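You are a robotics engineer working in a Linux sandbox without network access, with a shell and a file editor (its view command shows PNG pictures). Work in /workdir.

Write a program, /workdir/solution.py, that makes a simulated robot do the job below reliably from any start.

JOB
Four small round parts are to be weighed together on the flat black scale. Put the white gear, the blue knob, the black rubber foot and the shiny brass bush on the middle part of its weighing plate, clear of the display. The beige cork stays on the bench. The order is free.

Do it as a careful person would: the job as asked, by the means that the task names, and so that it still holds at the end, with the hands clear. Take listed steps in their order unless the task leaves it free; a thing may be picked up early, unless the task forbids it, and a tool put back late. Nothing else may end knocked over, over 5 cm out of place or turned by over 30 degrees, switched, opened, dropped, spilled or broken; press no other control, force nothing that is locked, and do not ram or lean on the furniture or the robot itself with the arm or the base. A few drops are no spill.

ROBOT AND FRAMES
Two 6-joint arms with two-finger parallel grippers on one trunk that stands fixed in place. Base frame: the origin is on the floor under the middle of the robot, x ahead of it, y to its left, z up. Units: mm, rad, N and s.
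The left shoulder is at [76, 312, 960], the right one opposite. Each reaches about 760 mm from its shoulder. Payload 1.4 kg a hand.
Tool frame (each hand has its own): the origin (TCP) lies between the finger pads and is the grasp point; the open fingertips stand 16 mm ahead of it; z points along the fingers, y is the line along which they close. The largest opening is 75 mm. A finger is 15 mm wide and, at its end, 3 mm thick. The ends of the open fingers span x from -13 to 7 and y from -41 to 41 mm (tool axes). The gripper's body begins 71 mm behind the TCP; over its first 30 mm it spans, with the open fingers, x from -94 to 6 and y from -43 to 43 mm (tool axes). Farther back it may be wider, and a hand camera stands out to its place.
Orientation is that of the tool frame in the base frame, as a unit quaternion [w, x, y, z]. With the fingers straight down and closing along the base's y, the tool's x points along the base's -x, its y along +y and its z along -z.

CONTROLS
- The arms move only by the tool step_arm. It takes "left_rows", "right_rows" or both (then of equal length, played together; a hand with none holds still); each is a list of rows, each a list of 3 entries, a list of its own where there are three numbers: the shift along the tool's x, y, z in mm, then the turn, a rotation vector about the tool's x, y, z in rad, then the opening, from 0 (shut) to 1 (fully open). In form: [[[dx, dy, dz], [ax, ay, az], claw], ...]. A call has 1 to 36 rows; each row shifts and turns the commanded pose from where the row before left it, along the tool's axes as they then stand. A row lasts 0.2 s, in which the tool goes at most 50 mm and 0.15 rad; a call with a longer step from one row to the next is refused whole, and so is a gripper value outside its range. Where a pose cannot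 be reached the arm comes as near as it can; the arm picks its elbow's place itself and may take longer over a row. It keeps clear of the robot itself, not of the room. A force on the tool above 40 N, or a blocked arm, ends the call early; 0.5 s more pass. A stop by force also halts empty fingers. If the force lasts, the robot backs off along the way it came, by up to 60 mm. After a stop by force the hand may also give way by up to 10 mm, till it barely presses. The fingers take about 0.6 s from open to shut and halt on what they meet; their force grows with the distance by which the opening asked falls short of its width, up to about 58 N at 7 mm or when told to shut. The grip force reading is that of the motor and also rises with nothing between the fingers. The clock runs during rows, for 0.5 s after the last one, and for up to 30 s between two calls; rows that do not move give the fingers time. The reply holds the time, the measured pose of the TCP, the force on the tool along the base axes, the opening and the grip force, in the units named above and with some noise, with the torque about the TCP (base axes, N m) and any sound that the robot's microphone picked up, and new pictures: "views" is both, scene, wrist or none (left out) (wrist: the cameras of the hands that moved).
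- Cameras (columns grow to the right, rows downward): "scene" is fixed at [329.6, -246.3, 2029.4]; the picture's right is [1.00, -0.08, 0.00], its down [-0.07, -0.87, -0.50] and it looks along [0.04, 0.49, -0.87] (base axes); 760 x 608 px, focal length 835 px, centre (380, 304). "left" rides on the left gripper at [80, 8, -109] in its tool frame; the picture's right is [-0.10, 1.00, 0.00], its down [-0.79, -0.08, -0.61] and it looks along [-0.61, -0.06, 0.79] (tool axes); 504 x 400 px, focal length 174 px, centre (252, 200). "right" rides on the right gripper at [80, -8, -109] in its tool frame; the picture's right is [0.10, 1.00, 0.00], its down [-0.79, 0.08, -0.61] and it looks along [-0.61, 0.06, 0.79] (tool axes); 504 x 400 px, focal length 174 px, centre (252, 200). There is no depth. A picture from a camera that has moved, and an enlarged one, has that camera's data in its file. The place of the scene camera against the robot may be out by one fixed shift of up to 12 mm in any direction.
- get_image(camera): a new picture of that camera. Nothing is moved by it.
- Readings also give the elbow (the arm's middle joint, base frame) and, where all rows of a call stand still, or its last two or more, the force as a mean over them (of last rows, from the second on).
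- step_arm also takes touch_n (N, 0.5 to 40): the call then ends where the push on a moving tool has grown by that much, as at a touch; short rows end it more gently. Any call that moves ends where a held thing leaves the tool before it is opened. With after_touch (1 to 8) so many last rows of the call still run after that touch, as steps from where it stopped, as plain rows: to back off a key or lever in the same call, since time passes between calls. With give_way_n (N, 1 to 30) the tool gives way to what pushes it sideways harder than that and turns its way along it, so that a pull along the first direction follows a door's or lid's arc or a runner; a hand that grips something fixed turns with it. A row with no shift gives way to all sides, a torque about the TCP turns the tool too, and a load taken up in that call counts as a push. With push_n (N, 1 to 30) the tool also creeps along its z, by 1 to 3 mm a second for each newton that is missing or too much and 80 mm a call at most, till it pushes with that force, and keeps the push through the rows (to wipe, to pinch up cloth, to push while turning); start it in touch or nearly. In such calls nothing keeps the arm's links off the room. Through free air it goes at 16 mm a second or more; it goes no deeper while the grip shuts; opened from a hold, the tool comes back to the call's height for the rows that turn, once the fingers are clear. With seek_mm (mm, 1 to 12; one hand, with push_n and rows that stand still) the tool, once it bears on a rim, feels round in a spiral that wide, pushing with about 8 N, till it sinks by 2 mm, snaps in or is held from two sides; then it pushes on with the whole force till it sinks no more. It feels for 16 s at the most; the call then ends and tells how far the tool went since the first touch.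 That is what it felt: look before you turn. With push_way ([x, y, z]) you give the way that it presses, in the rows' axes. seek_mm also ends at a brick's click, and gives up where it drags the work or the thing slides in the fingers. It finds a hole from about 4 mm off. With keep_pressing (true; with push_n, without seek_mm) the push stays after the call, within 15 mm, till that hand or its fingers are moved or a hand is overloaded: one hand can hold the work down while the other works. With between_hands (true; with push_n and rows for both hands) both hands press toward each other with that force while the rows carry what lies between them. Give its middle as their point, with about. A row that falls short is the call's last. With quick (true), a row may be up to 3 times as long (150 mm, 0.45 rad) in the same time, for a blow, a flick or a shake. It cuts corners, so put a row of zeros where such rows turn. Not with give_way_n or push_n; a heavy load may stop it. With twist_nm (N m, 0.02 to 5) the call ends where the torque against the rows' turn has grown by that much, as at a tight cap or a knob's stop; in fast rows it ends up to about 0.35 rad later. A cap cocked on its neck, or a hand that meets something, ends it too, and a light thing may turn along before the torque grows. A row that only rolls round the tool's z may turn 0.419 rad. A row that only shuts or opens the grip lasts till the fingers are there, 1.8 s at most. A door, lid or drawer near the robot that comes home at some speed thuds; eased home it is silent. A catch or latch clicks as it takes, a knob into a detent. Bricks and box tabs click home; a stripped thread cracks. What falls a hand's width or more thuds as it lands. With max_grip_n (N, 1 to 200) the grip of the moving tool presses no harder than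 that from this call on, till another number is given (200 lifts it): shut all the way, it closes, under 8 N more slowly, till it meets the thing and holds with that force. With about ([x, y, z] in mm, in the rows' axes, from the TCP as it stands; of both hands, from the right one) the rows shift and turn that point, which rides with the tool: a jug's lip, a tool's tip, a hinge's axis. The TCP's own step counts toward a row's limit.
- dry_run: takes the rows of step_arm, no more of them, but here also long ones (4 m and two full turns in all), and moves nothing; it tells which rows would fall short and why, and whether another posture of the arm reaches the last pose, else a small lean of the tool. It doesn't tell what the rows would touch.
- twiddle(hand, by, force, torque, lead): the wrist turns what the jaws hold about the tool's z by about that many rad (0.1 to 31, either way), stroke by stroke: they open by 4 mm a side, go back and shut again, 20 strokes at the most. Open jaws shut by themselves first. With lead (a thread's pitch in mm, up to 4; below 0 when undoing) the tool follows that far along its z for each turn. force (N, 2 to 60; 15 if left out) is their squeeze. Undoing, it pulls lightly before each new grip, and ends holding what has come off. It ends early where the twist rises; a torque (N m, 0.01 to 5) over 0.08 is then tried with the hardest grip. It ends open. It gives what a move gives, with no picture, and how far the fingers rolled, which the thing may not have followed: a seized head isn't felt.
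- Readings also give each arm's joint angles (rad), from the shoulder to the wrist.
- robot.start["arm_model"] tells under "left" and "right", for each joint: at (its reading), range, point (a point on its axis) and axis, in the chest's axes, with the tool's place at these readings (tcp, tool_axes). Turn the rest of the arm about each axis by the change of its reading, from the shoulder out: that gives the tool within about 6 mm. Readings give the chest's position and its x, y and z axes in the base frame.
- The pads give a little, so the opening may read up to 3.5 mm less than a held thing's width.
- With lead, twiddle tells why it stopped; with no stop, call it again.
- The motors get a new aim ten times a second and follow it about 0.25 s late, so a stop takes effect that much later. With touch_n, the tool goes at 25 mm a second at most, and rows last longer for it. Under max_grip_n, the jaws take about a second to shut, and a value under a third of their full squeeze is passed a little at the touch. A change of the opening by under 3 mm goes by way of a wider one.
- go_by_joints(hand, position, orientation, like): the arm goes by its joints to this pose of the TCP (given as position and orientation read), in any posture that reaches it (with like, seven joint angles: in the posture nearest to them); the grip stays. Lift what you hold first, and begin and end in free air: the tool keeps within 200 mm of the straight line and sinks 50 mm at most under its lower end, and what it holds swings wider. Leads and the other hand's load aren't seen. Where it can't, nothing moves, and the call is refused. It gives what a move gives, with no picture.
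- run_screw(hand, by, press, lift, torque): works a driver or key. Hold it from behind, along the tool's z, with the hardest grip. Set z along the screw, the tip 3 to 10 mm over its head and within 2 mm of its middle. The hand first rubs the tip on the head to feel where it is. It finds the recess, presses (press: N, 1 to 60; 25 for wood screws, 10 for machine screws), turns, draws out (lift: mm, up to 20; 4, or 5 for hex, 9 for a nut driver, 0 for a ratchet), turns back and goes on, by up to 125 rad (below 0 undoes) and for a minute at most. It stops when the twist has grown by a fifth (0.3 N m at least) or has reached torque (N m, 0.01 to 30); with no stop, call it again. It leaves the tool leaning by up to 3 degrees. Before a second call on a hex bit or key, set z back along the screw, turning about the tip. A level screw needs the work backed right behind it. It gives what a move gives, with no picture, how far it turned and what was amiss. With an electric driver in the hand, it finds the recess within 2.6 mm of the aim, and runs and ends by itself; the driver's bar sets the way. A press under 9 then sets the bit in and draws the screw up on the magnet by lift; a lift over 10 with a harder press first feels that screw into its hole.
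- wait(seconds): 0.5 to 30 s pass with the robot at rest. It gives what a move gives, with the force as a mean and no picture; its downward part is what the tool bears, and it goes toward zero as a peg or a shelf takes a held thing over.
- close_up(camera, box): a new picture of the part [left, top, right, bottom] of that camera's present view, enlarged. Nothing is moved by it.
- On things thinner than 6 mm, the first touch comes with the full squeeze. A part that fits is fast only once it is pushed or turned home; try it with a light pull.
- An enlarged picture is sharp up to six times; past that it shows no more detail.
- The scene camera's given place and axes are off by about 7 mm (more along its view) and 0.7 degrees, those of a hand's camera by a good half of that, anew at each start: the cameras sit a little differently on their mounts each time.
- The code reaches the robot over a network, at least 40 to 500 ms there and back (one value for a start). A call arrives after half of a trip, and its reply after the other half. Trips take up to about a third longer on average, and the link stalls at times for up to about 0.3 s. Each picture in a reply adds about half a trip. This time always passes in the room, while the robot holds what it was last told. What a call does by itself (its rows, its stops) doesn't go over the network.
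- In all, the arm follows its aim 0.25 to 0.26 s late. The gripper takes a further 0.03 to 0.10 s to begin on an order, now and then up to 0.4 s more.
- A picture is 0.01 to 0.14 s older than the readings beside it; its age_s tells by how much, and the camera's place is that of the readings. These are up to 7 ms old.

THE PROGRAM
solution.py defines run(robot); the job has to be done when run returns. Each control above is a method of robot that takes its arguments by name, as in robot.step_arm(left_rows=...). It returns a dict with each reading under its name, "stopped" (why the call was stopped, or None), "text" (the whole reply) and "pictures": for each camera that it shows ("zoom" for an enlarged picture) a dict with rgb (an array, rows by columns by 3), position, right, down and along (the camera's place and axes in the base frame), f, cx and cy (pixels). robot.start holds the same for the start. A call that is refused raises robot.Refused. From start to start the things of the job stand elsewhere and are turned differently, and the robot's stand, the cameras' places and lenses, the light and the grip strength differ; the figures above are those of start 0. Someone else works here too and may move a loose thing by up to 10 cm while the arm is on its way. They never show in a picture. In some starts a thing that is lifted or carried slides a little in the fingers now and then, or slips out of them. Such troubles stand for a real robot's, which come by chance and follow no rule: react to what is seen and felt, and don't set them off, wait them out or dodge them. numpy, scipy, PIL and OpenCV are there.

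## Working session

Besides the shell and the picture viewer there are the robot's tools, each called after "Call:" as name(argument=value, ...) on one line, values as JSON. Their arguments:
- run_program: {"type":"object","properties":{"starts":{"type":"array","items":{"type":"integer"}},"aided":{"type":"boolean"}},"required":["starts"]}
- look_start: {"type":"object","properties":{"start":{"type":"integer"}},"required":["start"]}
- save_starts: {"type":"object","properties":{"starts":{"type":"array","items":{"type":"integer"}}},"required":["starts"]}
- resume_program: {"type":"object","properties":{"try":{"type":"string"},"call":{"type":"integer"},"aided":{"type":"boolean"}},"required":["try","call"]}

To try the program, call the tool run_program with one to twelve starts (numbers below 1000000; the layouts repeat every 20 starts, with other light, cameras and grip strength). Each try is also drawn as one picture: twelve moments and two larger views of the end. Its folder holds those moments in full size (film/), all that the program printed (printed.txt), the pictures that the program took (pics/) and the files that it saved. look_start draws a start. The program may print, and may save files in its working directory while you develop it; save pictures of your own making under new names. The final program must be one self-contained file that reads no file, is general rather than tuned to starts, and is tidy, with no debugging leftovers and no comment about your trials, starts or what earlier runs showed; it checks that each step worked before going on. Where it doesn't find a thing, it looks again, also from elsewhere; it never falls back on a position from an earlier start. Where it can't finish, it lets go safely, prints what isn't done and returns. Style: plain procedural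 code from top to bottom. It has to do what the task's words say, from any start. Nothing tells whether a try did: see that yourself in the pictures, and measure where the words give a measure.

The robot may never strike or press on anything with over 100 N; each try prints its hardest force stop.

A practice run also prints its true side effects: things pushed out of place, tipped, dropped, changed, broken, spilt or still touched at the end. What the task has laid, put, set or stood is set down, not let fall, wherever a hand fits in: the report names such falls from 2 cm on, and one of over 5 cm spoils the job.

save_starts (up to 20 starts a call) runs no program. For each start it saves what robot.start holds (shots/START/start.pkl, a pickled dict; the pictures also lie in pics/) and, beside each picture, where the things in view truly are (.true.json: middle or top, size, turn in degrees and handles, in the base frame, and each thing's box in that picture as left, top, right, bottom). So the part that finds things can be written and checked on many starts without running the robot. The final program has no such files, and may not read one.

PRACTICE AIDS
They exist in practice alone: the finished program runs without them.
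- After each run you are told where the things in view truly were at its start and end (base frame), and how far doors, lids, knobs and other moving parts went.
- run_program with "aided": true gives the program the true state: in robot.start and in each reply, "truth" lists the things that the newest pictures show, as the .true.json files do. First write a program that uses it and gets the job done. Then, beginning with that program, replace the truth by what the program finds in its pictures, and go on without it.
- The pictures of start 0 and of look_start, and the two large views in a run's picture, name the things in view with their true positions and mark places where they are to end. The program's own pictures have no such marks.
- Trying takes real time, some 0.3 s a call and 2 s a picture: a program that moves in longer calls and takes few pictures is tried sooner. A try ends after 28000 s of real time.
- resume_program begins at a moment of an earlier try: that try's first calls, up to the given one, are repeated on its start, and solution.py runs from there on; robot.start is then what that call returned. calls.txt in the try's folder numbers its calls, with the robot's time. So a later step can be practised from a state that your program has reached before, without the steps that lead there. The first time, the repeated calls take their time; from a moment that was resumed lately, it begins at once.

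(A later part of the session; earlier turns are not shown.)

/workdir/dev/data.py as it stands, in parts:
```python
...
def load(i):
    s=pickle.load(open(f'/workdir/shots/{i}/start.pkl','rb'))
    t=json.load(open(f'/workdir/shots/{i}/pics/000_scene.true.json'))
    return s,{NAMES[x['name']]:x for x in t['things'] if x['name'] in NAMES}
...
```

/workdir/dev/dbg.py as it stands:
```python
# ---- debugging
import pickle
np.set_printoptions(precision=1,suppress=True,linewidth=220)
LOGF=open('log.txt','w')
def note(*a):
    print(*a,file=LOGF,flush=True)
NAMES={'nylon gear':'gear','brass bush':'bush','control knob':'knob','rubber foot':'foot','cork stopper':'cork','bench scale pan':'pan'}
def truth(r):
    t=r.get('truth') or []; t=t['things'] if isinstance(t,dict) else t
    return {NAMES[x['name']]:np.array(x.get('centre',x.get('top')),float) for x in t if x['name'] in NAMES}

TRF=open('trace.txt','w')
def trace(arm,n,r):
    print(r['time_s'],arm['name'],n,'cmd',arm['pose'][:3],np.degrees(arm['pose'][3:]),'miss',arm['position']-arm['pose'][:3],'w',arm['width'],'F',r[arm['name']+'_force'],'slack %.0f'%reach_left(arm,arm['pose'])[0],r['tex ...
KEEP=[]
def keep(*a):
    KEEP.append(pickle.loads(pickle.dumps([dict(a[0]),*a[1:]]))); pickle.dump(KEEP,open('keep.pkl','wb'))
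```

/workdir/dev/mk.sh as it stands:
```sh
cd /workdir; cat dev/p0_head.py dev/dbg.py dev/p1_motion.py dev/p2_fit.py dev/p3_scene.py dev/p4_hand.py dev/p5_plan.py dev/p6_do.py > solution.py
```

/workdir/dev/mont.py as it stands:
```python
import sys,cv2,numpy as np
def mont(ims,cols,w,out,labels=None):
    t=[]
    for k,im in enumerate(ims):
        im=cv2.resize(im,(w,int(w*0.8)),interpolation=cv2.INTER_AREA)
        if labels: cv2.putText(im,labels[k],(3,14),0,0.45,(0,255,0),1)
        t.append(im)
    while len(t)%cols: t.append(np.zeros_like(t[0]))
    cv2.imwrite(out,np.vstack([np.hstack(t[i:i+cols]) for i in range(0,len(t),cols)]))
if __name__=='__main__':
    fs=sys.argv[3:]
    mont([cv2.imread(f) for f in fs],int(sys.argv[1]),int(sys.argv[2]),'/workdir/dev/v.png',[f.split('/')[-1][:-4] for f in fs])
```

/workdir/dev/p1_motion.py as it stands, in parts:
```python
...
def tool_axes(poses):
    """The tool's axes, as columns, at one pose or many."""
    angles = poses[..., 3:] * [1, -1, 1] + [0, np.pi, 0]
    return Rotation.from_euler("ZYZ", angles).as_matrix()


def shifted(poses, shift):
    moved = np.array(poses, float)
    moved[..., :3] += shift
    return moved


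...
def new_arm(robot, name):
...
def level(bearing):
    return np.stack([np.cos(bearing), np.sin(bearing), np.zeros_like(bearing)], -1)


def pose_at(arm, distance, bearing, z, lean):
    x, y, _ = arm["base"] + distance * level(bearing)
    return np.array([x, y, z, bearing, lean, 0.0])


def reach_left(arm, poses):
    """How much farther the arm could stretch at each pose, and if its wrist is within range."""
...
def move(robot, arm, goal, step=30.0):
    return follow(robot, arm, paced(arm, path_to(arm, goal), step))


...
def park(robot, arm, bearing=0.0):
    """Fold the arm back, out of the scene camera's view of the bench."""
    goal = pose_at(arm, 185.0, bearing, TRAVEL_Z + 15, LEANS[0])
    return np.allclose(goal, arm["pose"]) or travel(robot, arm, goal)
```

```bash
cd /workdir && python3 - <<'E'
p=open('dev/p1_motion.py').read()
p=p.replace('''    return Rotation.from_euler("ZYZ", angles).as_matrix()''','''    return Rotation.from_euler("ZYZ", angles.reshape(-1, 3)).as_matrix().reshape(*angles.shape, 3)''')
open('dev/p1_motion.py','w').write(p)
E
sh dev/mk.sh; python3 dev/tplan.py
```

```text
0: bushL c0.2 l38/38 s0/0 (30,-30)| footL c0.3 l38/38 s0/-15 (30,30)| gearL c0.5 l28/28 s0/0 (-24,-24)| knobL c1.7 l48/48 s0/-15 (-36,36)| 5s
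1: bushR c0.5 l40/40 s0/0 (-30,30)| gearR c0.7 l45/45 s0/0 (24,-24)| footR c1.3 l45/45 s0/0 (-30,-30)| knobL c1.7 l48/50 s0/-15 (36,36)| 5s
2: bushR c0.5 l42/42 s0/0 (-30,30)| footR c0.6 l38/38 s0/0 (-30,-30)| gearL c1.3 l45/45 s0/0 (30,30)| draw knob knobL c1.8 l48/50 s0/0 (24,-30)| 5s
3: footL c0.3 l40/40 s0/0 (24,-24)| bushL c0.5 l38/38 s15/0 (30,36)| gearL c0.6 l32/32 s0/0 (-24,24)| knobL c1.1 l45/45 s0/0 (-36,-36)| 5s
4: bushL c0.3 l42/42 s0/0 (30,-30)| knobL c0.4 l42/42 s0/0 (30,30)| gearL c0.5 l35/35 s0/0 (-24,-24)| footL c1.0 l35/35 s-15/-15 (-36,36)| 5s
5: bushL c0.2 l38/38 s0/0 (30,-30)| footL c0.5 l40/40 s-15/-15 (30,30)| gearL c0.6 l30/30 s0/0 (-24,-24)| draw knob knobL c1.1 l45/45 s-15/-15 (-36,36)| 5s
6: bushL c0.2 l35/35 s0/0 (30,-30)| footL c0.4 l32/32 s0/-15 (30,30)| knobL c0.5 l32/32 s0/0 (-24,-24)| gearL c1.1 l25/25 s0/-30 (-30,30)| 5s
7: bushL c0.5 l42/42 s0/0 (-30,-30)| knobL c0.6 l45/45 s0/0 (24,24)| footL c0.8 l38/38 s0/0 (-30,30)| gearL c2.5 l45/48 s0/15 (18,-36)| 5s
8: footL c0.7 l42/42 s0/0 (-24,24)| bushR c1.1 l42/42 s60/0 (30,-30)| knobL c1.2 l45/48 s-15/0 (-36,-36)| gearL c2.1 l45/48 s0/0 (30,30)| 5s
9: bushR c0.5 l42/42 s0/0 (-30,30)| footR c0.7 l45/45 s-15/0 (24,-24)| gearL c1.8 l42/45 s0/15 (-36,-36)| draw knob knobL c1.0 l45/48 s0/0 (30,30)| 5s
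10: bushL c0.2 l40/40 s0/0 (30,-30)| footL c0.4 l38/38 s0/-15 (30,30)| gearL c0.5 l30/30 s0/0 (-24,-24)| knobL c1.0 l40/40 s-15/-15 (-36,36)| 5s
11: bushR c0.5 l40/40 s0/0 (-30,30)| footR c0.6 l42/42 s0/0 (24,-24)| gearR c1.1 l45/45 s0/0 (-30,-30)| knobL c2.1 l48/50 s0/-15 (36,36)| 5s
12: bushL c0.2 l40/40 s0/0 (30,-30)| footL c0.4 l40/40 s-15/-15 (30,30)| gearL c0.5 l30/30 s0/0 (-24,-24)| draw knob knobL c1.0 l42/42 s0/0 (-36,36)| 6s
13: bushL c0.2 l40/40 s0/0 (30,-30)| footL c0.4 l40/40 s0/-15 (30,30)| gearL c0.5 l32/32 s0/0 (-24,-24)| draw knob knobL c1.0 l42/42 s0/0 (-36,36)| 6s
14: bushR c1.3 l45/50 s0/0 (-36,-36)| footL c1.9 l45/50 s0/0 (-36,36)| draw gear gearR c6.6 l48/55 s0/0 (0,-36)| draw knob knobL c8.2 l48/55 s0/0 (-42,-6)| 7s
15: bushR c0.5 l40/40 s0/0 (-30,30)| footL c1.1 l42/45 s0/0 (-30,-36)| knobL c1.0 l48/48 s0/0 (30,30)| gearL c3.3 l45/50 s0/0 (24,-24)| 5s
16: bushL c0.4 l40/40 s0/0 (-30,-30)| footL c0.5 l42/42 s0/0 (24,24)| gearL c1.0 l40/40 s0/0 (-30,30)| draw knob knobL c1.0 l45/48 s0/0 (30,-36)| 6s
17: bushL c0.6 l42/45 s0/0 (-30,30)| footL c0.9 l45/48 s0/15 (-30,-30)| knobL c2.9 l50/50 s0/0 (12,24)| gearL c6.1 l45/50 s0/0 (12,-30)| 5s
18: bushL c0.3 l40/40 s0/0 (30,-30)| knobL c0.4 l42/42 s0/0 (30,30)| gearL c0.9 l32/32 s45/0 (-24,-24)| footL c0.9 l30/30 s0/-15 (-36,36)| 5s
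19: bushR c0.4 l42/42 s0/0 (30,-30)| footR c0.5 l40/40 s0/0 (-24,24)| gearL c2.3 l45/48 s0/0 (-36,-36)| draw knob knobL c1.6 l48/53 s0/-15 (30,30)| 6s
```

Call:
run_program(starts=[1,6,16,14], aided=true)

```text
start 1: the program ran to its end; ended at 332 s after 148 calls; force stops 0; side effects: none; picture: runs/013_start1/film.png
truly, at the start (base frame, mm): nylon gear middle [395.0, 205.0, 926.0], turned -90.0 degrees; bench scale pan top [578.0, -18.0, 938.0], turned -90.0 degrees; brass bush middle [429.0, -183.0, 929.0], turned 174.0 degrees; control knob middle [613.0, 119.0, 929.0], turned -153.0 degrees; rubber foot middle [492.0, 149.0, 927.0], turned 23.0 degrees; bench scale tare button middle [474.0, -73.0, 939.0], slid to -0.0 (shut 0.0, open 2.0); bench scale middle [560.0, -18.0, 929.0], turned -90.0 degrees
truly, at the end (base frame, mm): nylon gear middle [556.0, 14.0, 944.0], turned -107.0 degrees; bench scale pan top [578.0, -18.0, 938.0], turned -90.0 degrees; brass bush middle [604.0, -46.0, 947.0], turned -178.0 degrees; control knob middle [619.0, 17.0, 947.0], turned -162.0 degrees; rubber foot middle [550.0, -50.0, 945.0], turned 19.0 degrees; bench scale tare button middle [474.0, -73.0, 939.0], slid to -0.0 (shut 0.0, open 2.0); cork stopper middle [600.0, -198.0, 931.0], turned -90.0 degrees; bench scale middle [560.0, -18.0, 929.0], turned -90.0 degrees
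truly, parts that move: bench scale tare button slides from 0 (shut) to 2 (open) mm: -0 at the start, -0 to -0 on the way, -0 at the end; printer start button slides from 0 (shut) to 3 (open) mm: -0 at the start, -0 to -0 on the way, -0 at the end

start 6: the program ran to its end; ended at 295 s after 151 calls; force stops 0; side effects: none; picture: runs/013_start6/film.png
truly, at the start (base frame, mm): nylon gear middle [526.0, 377.0, 926.0], turned -169.0 degrees; bench scale pan top [530.0, 130.0, 938.0], turned -90.0 degrees; brass bush middle [348.0, 139.0, 929.0], turned -6.0 degrees; control knob middle [590.0, 333.0, 929.0], turned -129.0 degrees; rubber foot middle [396.0, 284.0, 927.0], turned 95.0 degrees; printer heater dial middle [50.0, 641.0, 956.0], turned to 0.0 degrees (shut 0.0, open 90.0); printer door middle [186.0, 643.0, 1170.0], turned to 0.0 degrees (shut 0.0, open 115.0); printer start button middle [310.0, 646.0, 967.0], slid to -0.0 (shut 0.0, open 3.0); build plate middle [180.0, 851.0, 1018.0], slid to -0.0 (shut 0.0, open 200.0); filament printer middle [219.0, 840.0, 1171.0], turned 0.0 degrees
truly, at the end (base frame, mm): nylon gear middle [512.0, 150.0, 944.0], turned 134.0 degrees; bench scale pan top [530.0, 130.0, 938.0], turned -90.0 degrees; brass bush middle [561.0, 95.0, 947.0], turned 2.0 degrees; control knob middle [508.0, 102.0, 947.0], turned -156.0 degrees; rubber foot middle [562.0, 154.0, 945.0], turned 82.0 degrees; bench scale tare button middle [426.0, 75.0, 939.0], slid to -0.0 (shut 0.0, open 2.0); bench scale middle [512.0, 130.0, 929.0], turned -90.0 degrees; printer start button middle [310.0, 646.0, 967.0], slid to -0.0 (shut 0.0, open 3.0); printer door middle [186.0, 643.0, 1170.0], turned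 to 0.0 degrees (shut 0.0, open 115.0); printer heater dial middle [50.0, 641.0, 956.0], turned to 0.0 degrees (shut 0.0, open 90.0); cork stopper middle [552.0, -50.0, 931.0], turned -90.0 degrees
truly, parts that move: printer heater dial turns from 0 (shut) to 90 (open) degrees: 0 at the start, 0 to 0 on the way, 0 at the end; printer door turns from 0 (shut) to 115 (open) degrees: 0 at the start, 0 to 0 on the way, 0 at the end; printer start button slides from 0 (shut) to 3 (open) mm: -0 at the start, -0 to -0 on the way, -0 at the end; build plate slides from 0 (shut) to 200 (open) mm: -0 at the start, -0 to -0 on the way, -0 at the end; bench scale tare button slides from 0 (shut) to 2 (open) mm: -0 at the start, -0 to -0 on the way, -0 at the end

start 16: the program ran to its end; ended at 403 s after 206 calls; force stops 0; side effects: none; picture: runs/013_start16/film.png
truly, at the start (base frame, mm): nylon gear middle [620.0, 431.0, 926.0], turned -3.0 degrees; bench scale pan top [613.0, 130.0, 938.0], turned -90.0 degrees; brass bush middle [440.0, 39.0, 929.0], turned 69.0 degrees; control knob middle [782.0, 322.0, 929.0], turned 96.0 degrees; rubber foot middle [366.0, 338.0, 927.0], turned -57.0 degrees; bench scale tare button middle [509.0, 75.0, 939.0], slid to -0.0 (shut 0.0, open 2.0); bench scale middle [595.0, 130.0, 929.0], turned -90.0 degrees; printer start button middle [310.0, 646.0, 967.0], slid to -0.0 (shut 0.0, open 3.0); printer door middle [186.0, 643.0, 1170.0], turned to 0.0 degrees (shut 0.0, open 115.0); printer heater dial middle [50.0, 641.0, 956.0], turned to 0.0 degrees (shut 0.0, open 90.0)
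truly, at the end (base frame, mm): nylon gear middle [657.0, 150.0, 944.0], turned -14.0 degrees; bench scale pan top [613.0, 130.0, 938.0], turned -90.0 degrees; brass bush middle [584.0, 95.0, 947.0], turned 82.0 degrees; control knob middle [647.0, 92.0, 947.0], turned 75.0 degrees; rubber foot middle [592.0, 151.0, 945.0], turned -77.0 degrees; bench scale tare button middle [509.0, 75.0, 939.0], slid to -0.0 (shut 0.0, open 2.0); printer start button middle [310.0, 646.0, 967.0], slid to -0.0 (shut 0.0, open 3.0); printer door middle [186.0, 643.0, 1170.0], turned to 0.0 degrees (shut 0.0, open 115.0); bench scale middle [595.0, 130.0, 929.0], turned -90.0 degrees; printer heater dial middle [50.0, 641.0, 956.0], turned to 0.0 degrees (shut 0.0, open 90.0)
truly, parts that move: bench scale tare button slides from 0 (shut) to 2 (open) mm: -0 at the start, -0 to -0 on the way, -0 at the end; printer start button slides from 0 (shut) to 3 (open) mm: -0 at the start, -0 to -0 on the way, -0 at the end; printer door turns from 0 (shut) to 115 (open) degrees: 0 at the start, 0 to 0 on the way, 0 at the end; printer heater dial turns from 0 (shut) to 90 (open) degrees: 0 at the start, 0 to 0 on the way, 0 at the end

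start 14: the program ran to its end; ended at 900 s after 397 calls; force stops 0; side effects: none; picture: runs/013_start14/film.png
truly, at the start (base frame, mm): nylon gear middle [558.0, 303.0, 926.0], turned 36.0 degrees; bench scale pan top [678.0, -10.0, 938.0], turned -90.0 degrees; brass bush middle [518.0, -100.0, 929.0], turned 148.0 degrees; control knob middle [820.0, 299.0, 929.0], turned 3.0 degrees; rubber foot middle [446.0, -19.0, 927.0], turned 123.0 degrees; bench scale tare button middle [574.0, -65.0, 939.0], slid to -0.0 (shut 0.0, open 2.0); cork stopper middle [700.0, -190.0, 931.0], turned -90.0 degrees
truly, at the end (base frame, mm): nylon gear middle [560.0, 306.0, 926.0], turned 35.0 degrees; bench scale pan top [678.0, -10.0, 938.0], turned -90.0 degrees; brass bush middle [644.0, -49.0, 947.0], turned 156.0 degrees; control knob middle [820.0, 299.0, 929.0], turned 3.0 degrees; rubber foot middle [645.0, 17.0, 945.0], turned 136.0 degrees; bench scale tare button middle [574.0, -65.0, 939.0], slid to -0.0 (shut 0.0, open 2.0); bench scale middle [660.0, -10.0, 929.0], turned -90.0 degrees; printer door middle [286.0, 643.0, 1170.0], turned to 0.0 degrees (shut 0.0, open 115.0); printer start button middle [410.0, 646.0, 967.0], slid to -0.0 (shut 0.0, open 3.0); cork stopper middle [700.0, -190.0, 931.0], turned -90.0 degrees
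truly, parts that move: bench scale tare button slides from 0 (shut) to 2 (open) mm: -0 at the start, -0 to -0 on the way, -0 at the end; printer door turns from 0 (shut) to 115 (open) degrees: 0 at the start, 0 to 0 on the way, 0 at the end; printer start button slides from 0 (shut) to 3 (open) mm: -0 at the start, -0 to -0 on the way, -0 at the end
```

```bash
cd /workdir && for s in 1 16 14; do echo == $s; grep -v survey runs/013_start$s/log.txt | grep . | cut -c1-170 | head -52; done; cat > dev/vkeep.py <<'E'
import pickle,sys,numpy as np
sys.path.insert(0,'dev')
from mont import mont
ims=[];labs=[]
for d in sys.argv[3:]:
    K=pickle.load(open(d+'/keep.pkl','rb')); ims.append(np.ascontiguousarray(K[-1][0]['rgb'][...,::-1])); labs.append(d[5:])
mont(ims,int(sys.argv[1]),int(sys.argv[2]),'dev/v.png',labs)
E
python3 dev/vkeep.py 2 700 runs/013*
```

```text
== 1
[('gear', 'left', 0.68), ('gear', 'right', 0.6), ('knob', 'left', 0.79), ('knob', 'right', 14.19), ('foot', 'left', 0.69), ('foot', 'right', 0.74), ('bush', 'left', 0.86)
look bush 0.99 [ 424.5 -188.6  916.7] [ -8.5   6.4 -13.3]
take bush 0.42 [15.7 42.5  0. ]
look bush 0.99 [ 429.1 -186.8  912.8] [ 4.6  1.7 -4. ]
look bush 0.99 [ 432.  -185.8  911.8] [ 2.9  1.  -0.9]
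at grip [-2.  -0.7 -1.1]
width 18.3
put bush 0.34 [ 41.7 -32.7  16.8] [23.6 42.5  0. ]
scale now [ 0.1 -0.2  0.   0. ]
touch [ 6.2  2.4 -5.8]
[('gear', 'left', 0.75), ('gear', 'right', 0.58), ('knob', 'left', 0.82), ('knob', 'right', 14.21), ('foot', 'left', 0.75), ('foot', 'right', 0.7)]
look gear 0.86 [398.5 191.2 922.4] [10.  -6.3  5.6]
take gear 0.58 [55.5 42.5  0. ]
look gear 0.88 [401.8 191.8 920.9] [ 3.3  0.6 -1.5]
look gear 0.87 [402.1 192.6 919.5] [ 0.3  0.9 -1.4]
at grip [ 0.4  0.6 -1.9]
width 30.7
put gear 0.47 [-11.9  20.5  15.8] [30.7 42.5  0. ]
scale now [ 0.2  0.2  0.  -0. ]
touch [4.7 2.1 2. ]
[('knob', 'left', 1.82), ('knob', 'right', 14.71), ('foot', 'left', 1.86), ('foot', 'right', 1.18)]
look foot 0.98 [498.3 143.7 915. ] [ 3.4  7.  -7.3]
take foot 1.24 [45.2 45.   0. ]
look foot 0.97 [500.5 144.  916. ] [2.1 0.3 1. ]
look foot 0.97 [502.2 143.6 916.2] [ 1.7 -0.4  0.1]
at grip [-1.7  0.4 -1.2]
width 29.8
put foot 0.92 [-17.4 -40.5  15.4] [40.5 45.   0. ]
scale now [ 0.3 -0.3  0.   0. ]
touch [ 5.9  2.9 -1.7]
[('knob', 'left', 1.97), ('knob', 'right', 15.07)]
look knob 0.95 [618.1 110.4 926.4] [ 2.1  3.4 -3.6]
take knob 1.92 [-19.2  45.    0. ]
look knob 0.92 [617.5 113.4 927.8] [-0.5  3.   1.4]
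look knob 0.89 [616.8 114.6 928.3] [-0.7  1.2  0.5]
at grip [ 0.7 -0.5 -0.3]
width 19.9
put knob 1.8 [47.6 39.4 20. ] [-27.8  47.5   0. ]
scale now [-0.1  0.3  0.   0. ]
touch [ 1.5 -1.   3.3]
== 16
[('gear', 'left', 0.49), ('gear', 'right', inf), ('knob', 'left', 14.61), ('knob', 'right', inf), ('foot', 'left', 0.46), ('foot', 'right', 15.32), ('bush', 'left', 0.42)
look bush 0.93 [440.5  26.6 936.7] [ 4.5 -6.4  6.7]
take bush 0.46 [-35.4  40.    0. ]
look bush 0.87 [438.7  27.7 935.1] [-1.9  1.  -1.6]
look bush 0.83 [437.2  29.1 934.1] [-1.5  1.4 -1. ]
at grip [ 1.9 -1.8  1.8]
width 17.7
put bush 0.4 [-18.2 -27.5  17.2] [-21.6  40.    0. ]
scale now [ 0.   0.2  0.  -0. ]
touch [ 4.3 -1.2 -1.2]
[('gear', 'left', 0.66), ('gear', 'right', inf), ('knob', 'left', 14.68), ('knob', 'right', inf), ('foot', 'left', 0.62), ('foot', 'right', 19.36)]
look foot 0.96 [374.5 339.4 931.8] [ 9.5 16.3 -4.9]
take foot 0.62 [ 5.6 37.5  0. ]
look foot 0.94 [369.  339.8 932.5] [-5.6  0.4  0.6]
look foot 0.83 [362.7 340.7 933.7] [-6.3  0.8  1.2]
at grip [-0.1 -0.1  0.5]
width 25.7
put foot 0.58 [-18.2  31.8  16.5] [-15.6  37.5   0. ]
scale now [-0.2  0.5  0.  -0. ]
touch [ 1.  -0.2 -2. ]
[('gear', 'left', 0.84), ('gear', 'right', inf), ('knob', 'left', 14.81), ('knob', 'right', inf)]
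look gear 0.88 [618.4 435.5 941.7] [-8.6  3.6  9.8]
take gear 0.84 [12.5 42.5  0. ]
look gear 0.81 [617.  435.5 939.5] [-1.5 -0.  -2.2]
look gear 0.69 [614.9 434.3 938.5] [-2.1 -1.2 -1. ]
at grip [1.9 1.3 1.6]
width 30.5
put gear 0.75 [41.2 31.8 15.4] [-14.  45.   0.]
scale now [-0.   0.9  0.  -0. ]
touch [ 1.2 -0.6  5.5]
[('knob', 'left', 15.1), ('knob', 'right', inf)]
draw knob -1 0.0 15.0 123.1598768859617
look knob 0.98 [793.6 327.  943.5] [15.2 -1.5  1.9]
[('knob', 'left', 15.1), ('knob', 'right', inf)]
draw knob -1 0.0 15.0 123.1598768859617
look knob 0.98 [794.5 326.7 943.8] [ 0.9 -0.3  0.2]
look knob 0.96 [787.7 325.5 941.7] [-6.8 -1.3 -2. ]
look knob 0.94 [784.2 325.8 941.2] [-3.5  0.3 -0.5]
[('knob', 'left', 1.14), ('knob', 'right', inf)]
look knob 0.93 [670.2 317.2 934.6] [-3.3 -2.5 -9.2]
take knob 1.11 [ 0.8 47.5  0. ]
look knob 0.91 [665.2 317.1 936. ] [-5.  -0.1  1.4]
look knob 0.88 [661.5 316.9 936.2] [-3.7 -0.2  0.2]
at grip [ 0.2  0.1 -1.3]
width 20.4
put knob 0.84 [ 35.2 -27.5  20. ] [-19.7  47.5   0. ]
scale now [ 0.1  0.6  0.  -0. ]
touch [ 2.5 -1.2 -2.2]
== 14
[('gear', 'left', 2.05), ('gear', 'right', 16.06), ('knob', 'left', 15.98), ('knob', 'right', inf), ('foot', 'left', 1.98), ('foot', 'right', 1.38), ('bush', 'left', 1.75
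look bush 0.97 [ 517.7 -104.5  917.8] [ 12.7  20.5 -12.2]
take bush 1.21 [21.5 45.   0. ]
look bush 0.72 [ 521.  -101.1  916.8] [ 3.3  3.5 -0.9]
look bush 0.57 [523.1 -99.  916.3] [ 2.1  2.1 -0.6]
at grip [-0.2 -0.2 -0.8]
width 17.1
put bush 1.04 [-24.9 -38.8  15.6] [21.8 50.   0. ]
scale now [ 0.  -0.2  0.   0. ]
touch [ 6.2  2.7 -1.1]
[('gear', 'left', 2.23), ('gear', 'right', 17.22), ('knob', 'left', 16.11), ('knob', 'right', inf), ('foot', 'left', 2.02), ('foot', 'right', 3.01)]
look foot 0.99 [445.1 -18.5 913.7] [ 14.6  24.  -16.3]
[('gear', 'left', 2.02), ('gear', 'right', 17.22), ('knob', 'left', 16.07), ('knob', 'right', inf), ('foot', 'left', 1.78), ('foot', 'right', 3.01)]
look foot 0.99 [444.9 -20.1 915.2] [-0.2 -1.6  1.5]
take foot 1.84 [-42.8  45.    0. ]
look foot 0.99 [449.  -16.4 916.1] [4.  3.7 0.9]
look foot 0.98 [451.7 -16.1 916.2] [2.7 0.3 0. ]
at grip [-1.8  0.6 -0.6]
width 29.3
put foot 1.65 [-24.6  39.4  14.6] [-27.6  50.    0. ]
scale now [ 0.8 -0.2  0.   0. ]
touch [ 4.3 -1.7  0.1]
[('gear', 'left', inf), ('gear', 'right', 20.76), ('knob', 'left', inf), ('knob', 'right', inf)]
draw gear -1 0.0 5.58580602057998 160.0
look gear 0.9 [557.9 297.4 923.4] [-0.8 -8.1  5.6]
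look gear 0.94 [560.6 296.6 922.2] [ 2.7 -0.7 -1.2]
look gear 0.95 [560.6 296.8 921.6] [-0.   0.2 -0.6]
[('gear', 'left', inf), ('gear', 'right', 20.82), ('knob', 'left', inf), ('knob', 'right', inf)]
draw gear -1 0.0 5.58580602057998 160.0
look gear 0.91 [559.3 299.6 923.5] [ 0.4 -0.8  0.2]
look gear 0.94 [559.3 301.  922.3] [ 0.   1.5 -1.3]
look gear 0.95 [558.9 301.5 921.4] [-0.4  0.5 -0.8]
[('gear', 'left', inf), ('gear', 'right', 20.84), ('knob', 'left', inf), ('knob', 'right', inf)]
draw gear -1 0.0 5.58580602057998 160.0
look gear 0.92 [560.1 300.1 923.8] [-0.2 -0.4  0.3]
look gear 0.94 [559.7 301.3 922.4] [-0.4  1.2 -1.4]
look gear 0.95 [559.9 302.  921.2] [ 0.3  0.7 -1.2]
[('gear', 'left', inf), ('gear', 'right', 20.85), ('knob', 'left', inf), ('knob', 'right', inf)]
draw gear -1 0.0 5.58580602057998 160.0
look gear 0.92 [560.4 301.3 923.3] [ 0.2  1.1 -0.6]
look gear 0.94 [561.5 300.6 922.3] [ 1.1 -0.7 -1. ]
look gear 0.96 [562.3 300.1 921.6] [ 0.9 -0.5 -0.8]
[('gear', 'left', inf), ('gear', 'right', 20.84), ('knob', 'left', inf), ('knob', 'right', inf)]
draw gear -1 0.0 5.58580602057998 160.0
look gear 0.92 [560.2 301.1 923.7] [-0.2 -0.2  0.4]
look gear 0.95 [560.9 300.9 922. ] [ 0.8 -0.2 -1.7]
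look gear 0.95 [561.8 301.  921.3] [ 0.9  0.1 -0.7]
[('gear', 'left', inf), ('gear', 'right', 20.84), ('knob', 'left', inf), ('knob', 'right', inf)]
draw gear -1 0.0 5.58580602057998 160.0
look gear 0.92 [560.  300.9 923.3] [-0.2 -0.2 -0.3]
look gear 0.94 [561.6 300.3 922.6] [ 1.6 -0.6 -0.7]
look gear 0.95 [562.5 300.1 921.7] [ 0.9 -0.2 -0.9]
```

View /workdir/dev/v.png

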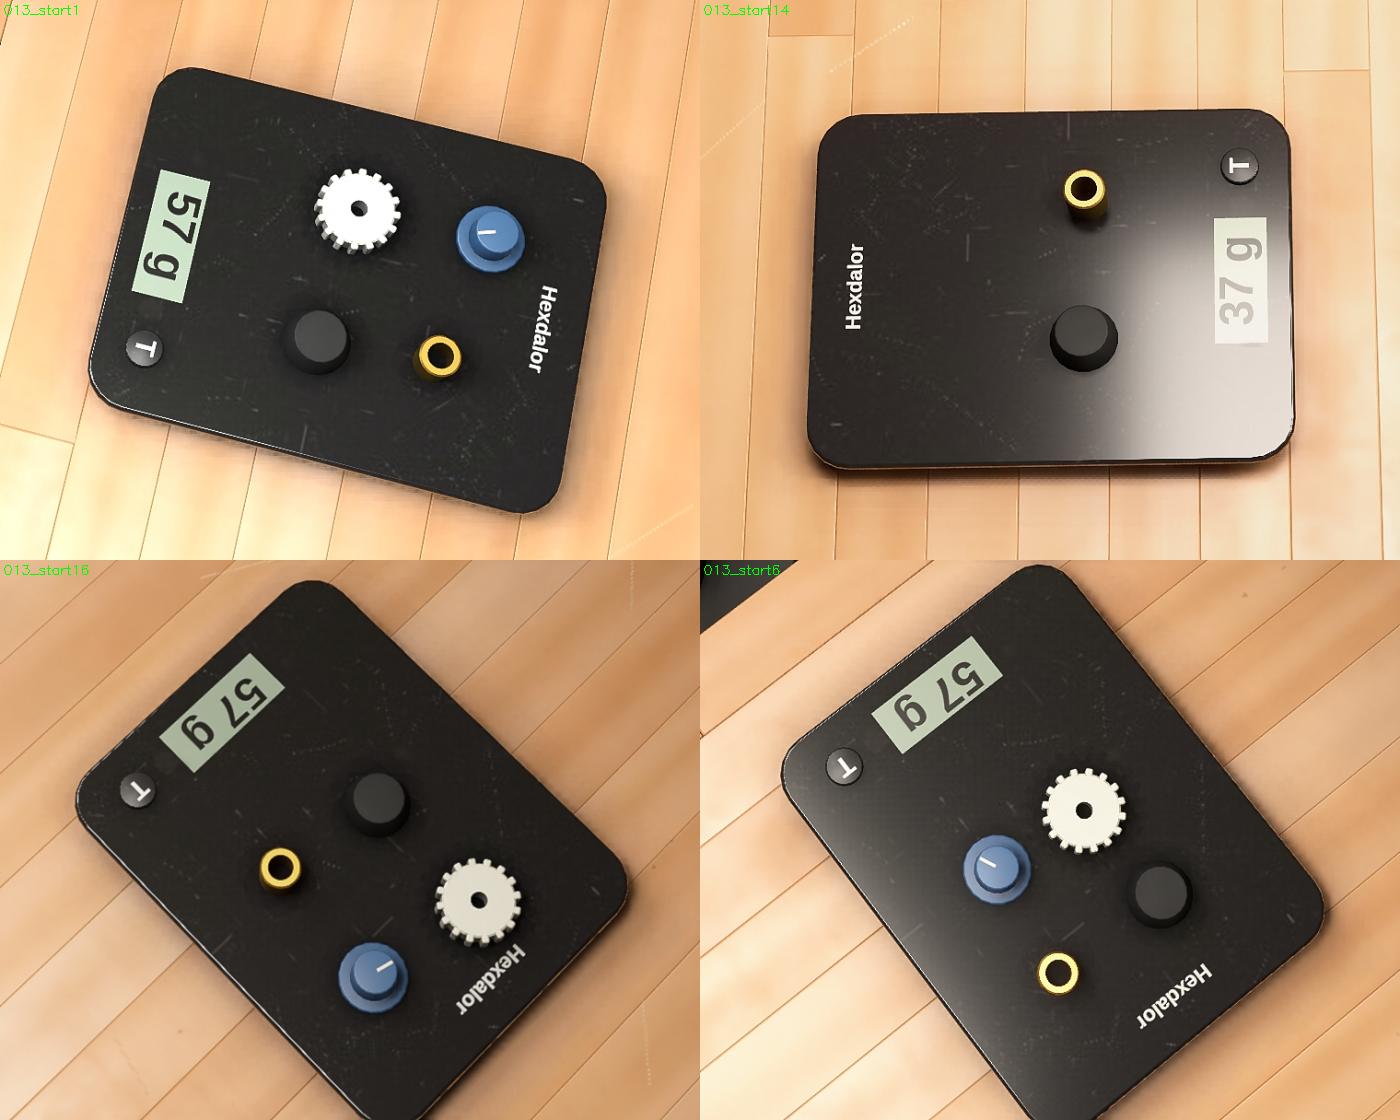

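```bash
cd /workdir && grep -n -- "-84" runs/013_start16/trace.txt | head -24 | cut -c1-150; ls runs/013_start16/pics | grep zoom.png | tr '\n' ' '; python3 dev/mont.py 5 320 $(ls runs/013_start16/pics/*zoom.png | sed -n '2,4p;6,8p;10,12p;19,21p') $(ls runs/013_start14/pics/*zoom.png | sed -n '2,4p')
```

```text
91:218.4 left 38 cmd [ 753.4  327.4 1015. ] [ 15.2  55.  -84. ] miss [  0.    0.1 -21.4] w 0.0 F [-5.0, -0.2, -1.4] slack 3 
92:219.5 left 38 cmd [ 753.4  327.4 1015. ] [ 15.2  55.  -84. ] miss [ -0.2  -0.  -21.9] w 0.0 F [-2.8, 0.6, -3.2] slack 3 
93:222.2 left 9 cmd [ 783.5  326.1 1020. ] [ 16.1  64.  -84. ] miss [ 1.2  1.1 -9.6] w 0.0 F [1.6, -0.1, 0.3] slack 3 
94:223.8 left 5 cmd [ 784.9  325.1 1013.8] [ 16.1  64.  -84. ] miss [ 1.1  0.3 -1.1] w 0.0 F [-6.7, -0.8, -0.5] slack 4 
95:225.7 left 6 cmd [ 785.   325.9 1006.1] [ 16.1  64.  -84. ] miss [  1.6  -0.2 -13.6] w 0.0 F [9.6, 1.0, 1.8] slack 6 
96:227.3 left 5 cmd [ 784.5  326.3 1011.5] [ 16.1  64.  -84. ] miss [ 1.8  0.1 -0.1] w 0.0 F [-3.3, 0.3, -1.3] slack 5 
97:229.1 left 6 cmd [ 784.3  326.1 1004.6] [ 16.1  64.  -84. ] miss [ 2.4 -0.3 -8.3] w 0.0 F [15.3, 0.6, 0.6] slack 7 
98:230.9 left 5 cmd [ 783.7  326.5 1007.6] [ 16.1  64.  -84. ] miss [  1.3  -0.4 -16.9] w 0.0 F [4.5, 0.3, -1.0] slack 7 
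99:232.7 left 6 cmd [ 784.8  326.6 1014.2] [ 16.1  64.  -84. ] miss [ 0.9 -0.3  5.4] w 0.0 F [-8.5, -0.2, -1.7] slack 4 
100:234.5 left 6 cmd [ 785.1  326.5 1002. ] [ 16.1  64.  -84. ] miss [  1.3  -0.6 -16.9] w 0.0 F [10.7, 0.0, 0.9] slack 7 
101:236.3 left 6 cmd [ 784.8  326.7 1012.2] [ 16.1  64.  -84. ] miss [ 1.  -0.1  6.9] w 0.0 F [-10.1, -0.9, -1.7] slack 4 
102:238.1 left 6 cmd [ 785.1  326.3 1000.3] [ 16.1  64.  -84. ] miss [  2.1  -0.  -14.6] w 0.0 F [9.8, 1.1, 0.7] slack 8 
103:240.0 left 6 cmd [ 784.   326.2 1010.1] [ 16.1  64.  -84. ] miss [ 2.4  0.1 -3.1] w 0.0 F [-3.4, -0.8, -1.5] slack 6 
104:241.6 left 5 cmd [ 783.7  326.1 1006.1] [ 16.1  64.  -84. ] miss [  1.9   0.  -15.7] w 0.0 F [10.4, 0.6, 0.4] slack 7 
105:243.5 left 6 cmd [ 784.2  326.1 1012.9] [ 16.1  64.  -84. ] miss [ 1.6 -0.2  6.8] w 0.0 F [2.1, 1.0, 1.4] slack 5 
106:245.3 left 6 cmd [ 784.5  326.4 1000.6] [ 16.1  64.  -84. ] miss [  1.7  -0.2 -13.6] w 0.0 F [9.3, -0.7, 0.3] slack 8 
107:247.1 left 6 cmd [ 784.5  326.4 1015. ] [ 16.1  64.  -84. ] miss [ 1.3 -0.4  1.5] w 0.0 F [-10.5, 0.0, -1.9] slack 4 
110:266.6 left 39 cmd [ 753.5  325.4 1015. ] [ 15.2  55.  -84. ] miss [-1.1 -0.1  3.5] w 0.0 F [-12.8, -0.2, -2.8] slack 3 
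111:267.8 left 39 cmd [ 753.5  325.4 1015. ] [ 15.2  55.  -84. ] miss [  0.8   0.3 -14. ] w 0.0 F [9.0, 1.4, 1.0] slack 3 
112:270.6 left 9 cmd [ 785.3  325.6 1015. ] [ 16.1  64.  -84. ] miss [-0.2  0.  -1. ] w 0.0 F [-0.7, 0.2, 0.9] slack 3 
113:272.4 left 6 cmd [ 787.2  325.9 1006.6] [ 16.1  64.  -84. ] miss [0.9 0.2 5.2] w 0.0 F [-11.8, -0.5, -1.9] slack 4 
114:274.3 left 6 cmd [786.1 325.7 999.6] [ 16.1  64.  -84. ] miss [  2.6  -0.2 -12. ] w 0.0 F [7.9, -0.7, 0.9] slack 7 
115:276.1 left 6 cmd [ 784.4  326.1 1008.4] [ 16.1  64.  -84. ] miss [ 2.5 -0.4 -7.8] w 0.0 F [-3.0, 0.6, -1.8] slack 6 
116:278.4 left 7 cmd [778.  325.1 996. ] [ 16.  62. -84.] miss [  1.3   0.3 -14.3] w 0.0 F [12.4, 0.8, 1.4] slack 10 
007_zoom.png 010_zoom.png 016_zoom.png 021_zoom.png 048_zoom.png 051_zoom.png 057_zoom.png 066_zoom.png 098_zoom.png 101_zoom.png 105_zoom.png 111_zoom.png 137_zoom.png 141_zoom.png 162_zoom.png 165_zoom.png 171_zoom.png 173_zoom.png 200_zoom.png 202_zoom.png 208_zoom.png 214_zoom.png 243_zoom.png 
```

View /workdir/dev/v.png

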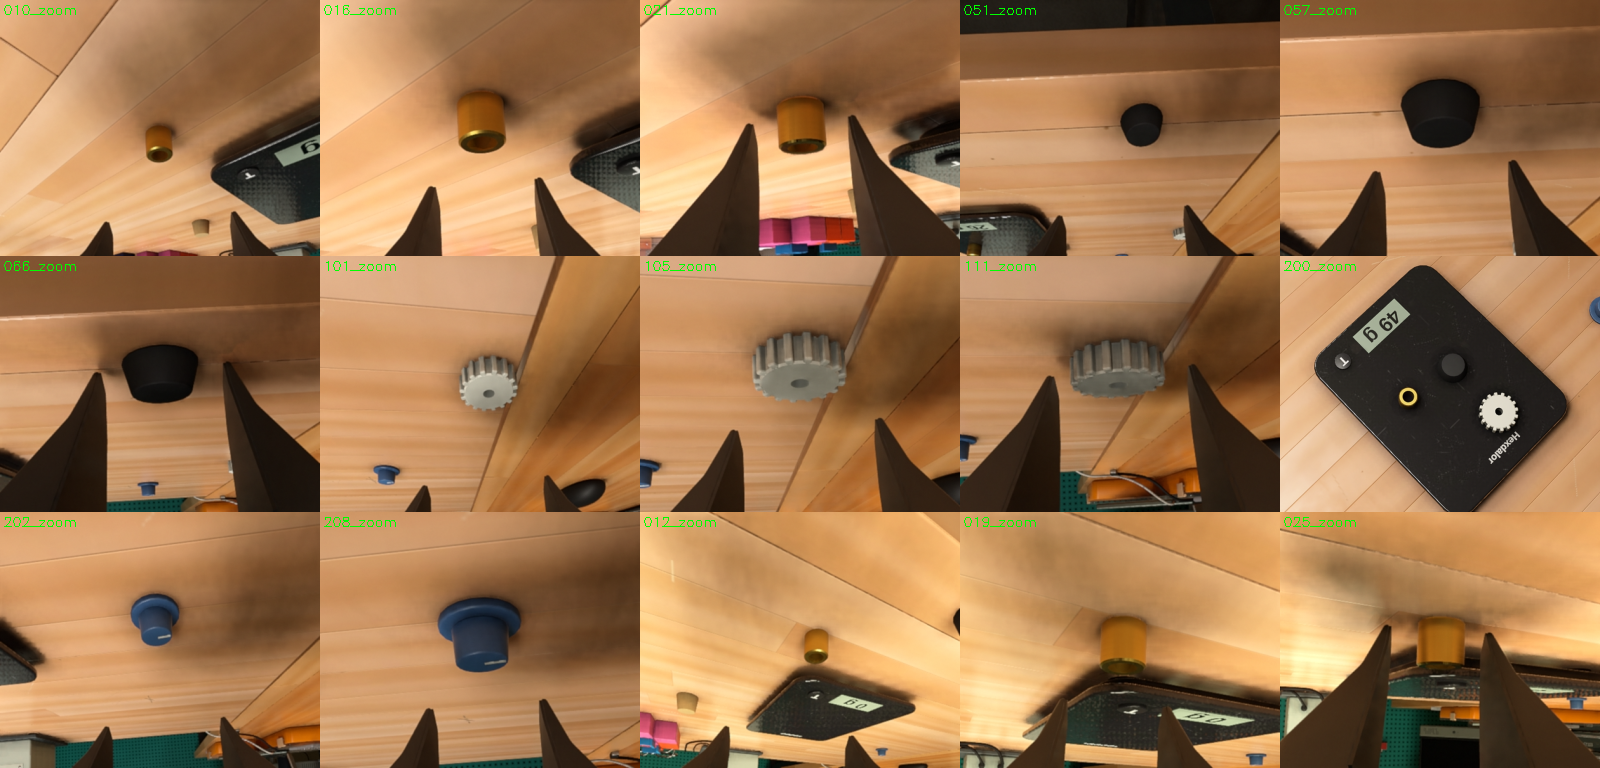

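```bash
cd /workdir && sed -n '116,175p' runs/013_start16/trace.txt | cut -c1-140; cat > dev/x_osc.py <<'E'
def run(robot):
    arm=new_arm(robot,'left'); park(robot,arm); arm['opening']=0
    for lean,roll,sw in ((47,0,0),(62,-84,0),(62,-84,14)):
        for slack in (25,12,7,3.5):
            r=np.arange(400,800,1.0); P=np.array([pose_at(arm,x,0.0,1010,np.radians(lean))+np.radians([0,0,0,sw,0,roll]) for x in r])
            p=P[reach_left(arm,P)[0]>slack][-1]
            ok=move(robot,arm,shifted(p,-60*level(0.)))
            ok=move(robot,arm,p)
            Z=[arm['position']-arm['pose'][:3]];F=[];J=[];T=[]
            for k in range(12):
                q=robot.wait(seconds=0.5); Z.append(q['left_position']-arm['pose'][:3]); F.append(np.linalg.norm(q['left_force'])); J.append(q['left_joint angles']); T.append(q['time_s'])
            note(lean,roll,sw,slack,ok,'z',np.array(Z)[:,2],'F',round(max(F)),'jptp',np.degrees(np.ptp(J,axis=0)),round(np.diff(T).mean(),2))
            Z=[]
            for k in range(5):
                move(robot,arm,p); Z.append(arm['position'][2]-p[2])
            note('    zero rows',np.array(Z))
E
cat dev/p0_head.py dev/p1_motion.py dev/dbg.py dev/x_osc.py > solution.py
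```

```text
278.4 left 7 cmd [778.  325.1 996. ] [ 16.  62. -84.] miss [  1.3   0.3 -14.3] w 0.0 F [12.4, 0.8, 1.4] slack 10 
280.2 left 5 cmd [777.  325.  992.5] [ 16.  62. -84.] miss [  0.8   0.5 -15.8] w 0.0 F [10.7, 0.9, 1.0] slack 12 
281.8 left 5 cmd [776.7 324.8 989. ] [ 16.  62. -84.] miss [  1.7   0.  -13.5] w 0.0 F [10.2, 1.0, 0.7] slack 13 
283.6 left 5 cmd [776.1 324.9 985.5] [ 16.  62. -84.] miss [  0.8   0.2 -15.6] w 0.0 F [-3.4, -0.4, -0.7] slack 15 
285.2 left 5 cmd [776.2 324.9 982. ] [ 16.  62. -84.] miss [  1.   -0.1 -12.8] w 0.0 F [9.5, 1.2, 1.6] slack 16 
286.8 left 5 cmd [776.2 325.  978.5] [ 16.  62. -84.] miss [ 1.5  0.5 -8.6] w 0.0 F [6.8, 0.4, -0.6] slack 17 
288.4 left 5 cmd [776.  324.8 975. ] [ 16.  62. -84.] miss [ 3.3  0.3 -6.6] w 0.0 F [9.9, 0.0, 1.1] slack 18 
290.1 left 5 cmd [775.  324.8 971.5] [ 16.  62. -84.] miss [ 3.4 -0.2 -3.5] w 0.0 F [9.6, 0.8, 1.2] slack 20 
291.7 left 5 cmd [774.4 325.1 968. ] [ 16.  62. -84.] miss [ 4.2 -0.5 -0.3] w 0.0 F [9.0, 1.9, 0.8] slack 21 
293.3 left 5 cmd [773.7 325.3 964.5] [ 16.  62. -84.] miss [ 5.2 -0.5  3. ] w 0.0 F [7.5, 0.0, 0.2] slack 23 
295.0 left 5 cmd [772.8 325.5 961. ] [ 16.  62. -84.] miss [ 6.5 -0.5  6.3] w 0.0 F [8.1, 1.2, 0.4] slack 24 
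296.6 left 5 cmd [771.8 325.5 957.5] [ 16.  62. -84.] miss [7.1 0.4 9.4] w 0.0 F [9.8, 0.1, 0.7] slack 26 
298.2 left 5 cmd [771.  325.1 954. ] [ 16.  62. -84.] miss [ 6.7  0.7 12.9] w 0.0 F [7.8, -0.1, 0.8] slack 28 
299.8 left 5 cmd [770.7 324.7 950.5] [ 16.  62. -84.] miss [ 7.3  0.8 16.1] w 0.0 F [6.4, 0.4, 1.3] slack 29 
302.0 left 8 cmd [753.1 324.4 953.6] [ 16.  62. -84.] miss [ 8.2  0.1 13. ] w 0.0 F [7.4, 0.5, 1.6] slack 45 
304.2 left 8 cmd [735.5 324.  953.6] [ 16.  62. -84.] miss [ 8.9 -0.2 12.8] w 0.0 F [7.5, -0.2, 0.7] slack 62 
306.5 left 8 cmd [718.  323.6 953.4] [ 16.  62. -84.] miss [ 9.3 -0.2 12.7] w 0.0 F [5.7, 0.6, 1.8] slack 79 
308.7 left 8 cmd [700.4 323.2 953.1] [ 16.  62. -84.] miss [10.  -0.5 12.8] w 0.0 F [6.1, 0.6, 1.6] slack 96 
310.9 left 8 cmd [682.8 322.9 952.9] [ 16.  62. -84.] miss [10.2 -0.6 12.6] w 0.0 F [5.9, -0.5, 1.0] slack 113 
313.1 left 8 cmd [665.2 322.5 952.5] [ 16.  62. -84.] miss [10.7 -0.6 12.9] w 0.0 F [6.3, -0.2, 1.8] slack 130 
315.3 left 8 cmd [647.6 322.1 952.4] [ 16.  62. -84.] miss [ 9.5 -1.2 13. ] w 0.0 F [4.8, -0.3, 1.6] slack 147 
317.7 left 9 cmd [ 647.6  322.1 1015. ] [ 16.  62. -84.] miss [  1.6  -0.7 -13.9] w 0.0 F [2.2, 0.0, -2.1] slack 124 
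324.4 left 30 cmd [ 245.   299.9 1030. ] [ 0. 15.  0.] miss [ 4.2 -1.  -1.3] w 0.0 F [1.4, 1.2, 0.2] slack 171 
333.4 left 28 cmd [ 666.3  319.6 1015. ] [ 0.8 47.5  0. ] miss [ 1.4 -2.1  4.2] w 75.0 F [-8.2, -0.7, -2.6] slack 11 
335.6 left 5 cmd [ 663.   317.1 1015. ] [ 0.8 47.5  0. ] miss [  1.1  -1.4 -12.1] w 75.0 F [11.1, 1.3, 2.6] slack 14 
338.8 left 7 cmd [ 661.9  318.6 1000.5] [ 0.8 47.5  0. ] miss [  1.   -1.7 -10.8] w 41.4 F [8.9, -0.6, 3.0] slack 22 
340.4 left 5 cmd [662.  318.8 994.6] [ 0.8 47.5  0. ] miss [ 2.6 -1.7 -8.8] w 41.4 F [7.1, 0.5, 2.6] slack 25 
342.0 left 5 cmd [660.3 318.8 991.3] [ 0.8 47.5  0. ] miss [  2.6  -1.7 -10.5] w 41.4 F [8.3, 0.1, 1.2] slack 28 
344.2 left 7 cmd [655.4 318.8 975.2] [ 0.8 47.5  0. ] miss [  2.5  -1.4 -10.2] w 41.4 F [8.0, 0.5, 1.4] slack 39 
345.9 left 5 cmd [655.4 318.4 969.3] [ 0.8 47.5  0. ] miss [ 2.2 -1.4 -9. ] w 41.4 F [6.9, -0.5, 1.5] slack 42 
347.5 left 5 cmd [655.8 318.5 966.6] [ 0.8 47.5  0. ] miss [ 1.8 -1.7 -9.2] w 41.4 F [8.0, 0.2, 0.9] slack 43 
349.1 left 5 cmd [656.1 318.7 965.7] [ 0.8 47.5  0. ] miss [ 1.9 -1.7 -8.1] w 41.4 F [6.7, 0.3, 1.2] slack 43 
350.7 left 5 cmd [656.1 318.7 964.7] [ 0.8 47.5  0. ] miss [ 1.7 -1.6 -8.6] w 41.4 F [7.3, -0.1, 0.3] slack 43 
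352.6 left 5 cmd [652.5 318.5 964.8] [ 0.8 47.5  0. ] miss [  1.9  -1.3 -11.7] w 41.4 F [7.9, 0.1, 1.2] slack 46 
354.2 left 5 cmd [652.3 318.1 966.8] [ 0.8 47.5  0. ] miss [  2.1  -1.2 -11.9] w 41.4 F [1.0, -0.1, -1.3] slack 46 
356.4 left 3 cmd [652.3 318.1 966.8] [ 0.8 47.5  0. ] miss [ 2.3 -1.3 -6.8] w 20.4 F [2.3, 1.3, 0.1] slack 46 
358.5 left 6 cmd [652.3 318.1 977.6] [ 0.8 47.5  0. ] miss [ 1.8 -1.4 -8.5] w 20.4 F [-2.8, 0.4, -2.8] slack 41 
363.5 left 22 cmd [ 636.4   89.6 1012.6] [-19.7  47.5   0. ] miss [2.5 1.5 1.1] w 20.4 F [0.5, 0.8, 0.9] slack 6 
365.5 left 5 cmd [ 635.4   88.9 1009.1] [-19.7  47.5   0. ] miss [2.2 1.1 0.7] w 20.4 F [-6.1, 2.1, -2.5] slack 8 
367.1 left 5 cmd [ 634.9   88.7 1005.6] [-19.7  47.5   0. ] miss [ 2.5  1.1 -9.7] w 20.4 F [4.5, -1.6, 1.4] slack 11 
368.8 left 5 cmd [ 634.4   88.6 1002.1] [-19.7  47.5   0. ] miss [  2.9  -0.1 -12.6] w 20.4 F [9.5, -3.0, 1.8] slack 13 
370.4 left 5 cmd [633.9  89.1 998.6] [-19.7  47.5   0. ] miss [  3.3   0.1 -12.5] w 20.4 F [8.8, -1.7, 2.2] slack 15 
372.0 left 5 cmd [633.6  89.3 995.1] [-19.7  47.5   0. ] miss [  3.6  -0.5 -11.6] w 20.4 F [8.3, -3.7, 1.9] slack 17 
373.6 left 5 cmd [633.2  89.7 991.6] [-19.7  47.5   0. ] miss [  3.   -0.4 -12.3] w 20.4 F [7.8, -3.3, 2.1] slack 19 
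375.3 left 5 cmd [633.3  89.9 988.1] [-19.7  47.5   0. ] miss [  2.6  -0.4 -11.3] w 20.4 F [8.1, -2.3, 2.8] slack 20 
376.9 left 5 cmd [633.6  89.9 984.6] [-19.7  47.5   0. ] miss [ 2.9 -0.4 -9.3] w 20.4 F [8.2, -3.5, 2.2] slack 22 
378.6 left 5 cmd [633.5  90.  981.1] [-19.7  47.5   0. ] miss [ 4.7 -1.1 -5.6] w 20.4 F [7.6, -3.2, 3.4] slack 23 
380.2 left 5 cmd [632.6  90.3 977.6] [-19.7  47.5   0. ] miss [ 5.7 -1.9 -2.2] w 20.4 F [7.6, -2.3, 2.4] slack 26 
381.8 left 5 cmd [631.7  90.9 974.1] [-19.7  47.5   0. ] miss [ 6.1 -2.5  1. ] w 20.4 F [4.2, -1.2, 2.3] slack 28 
383.4 left 5 cmd [631.   91.5 970.6] [-19.7  47.5   0. ] miss [ 7.3 -2.5  4.5] w 20.4 F [7.2, -3.7, 3.8] slack 30 
385.0 left 5 cmd [630.1  91.8 967.1] [-19.7  47.5   0. ] miss [ 8.  -2.9  7.9] w 20.4 F [6.9, -2.2, 3.5] slack 33 
386.6 left 5 cmd [629.3  92.2 963.6] [-19.7  47.5   0. ] miss [ 9.6 -4.2 11.3] w 20.4 F [7.5, -3.1, 4.6] slack 35 
388.3 left 5 cmd [628.3  93.  960.1] [-19.7  47.5   0. ] miss [10.6 -4.6 14.7] w 20.4 F [6.5, -2.7, 4.6] slack 38 
390.5 left 7 cmd [638.9  88.4 974.8] [-19.7  47.5   0. ] miss [ 1.8 -1.2  3.6] w 20.4 F [-8.6, 4.5, -2.9] slack 21 
392.0 left 3 cmd [638.9  88.4 974.8] [-19.7  47.5   0. ] miss [ 1.9 -1.2  3.7] w 34.2 F [-8.9, 2.8, -1.6] slack 21 
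394.6 left 10 cmd [ 638.5   88.6 1015. ] [-19.7  47.5   0. ] miss [ 1.5 -1.1 -3.5] w 34.2 F [-4.2, 1.8, -2.9] slack 3 
401.4 left 31 cmd [ 245.   299.9 1030. ] [ 0. 15.  0.] miss [ 4.5 -2.  -1. ] w 34.2 F [-1.0, -1.0, 0.2] slack 171 
```

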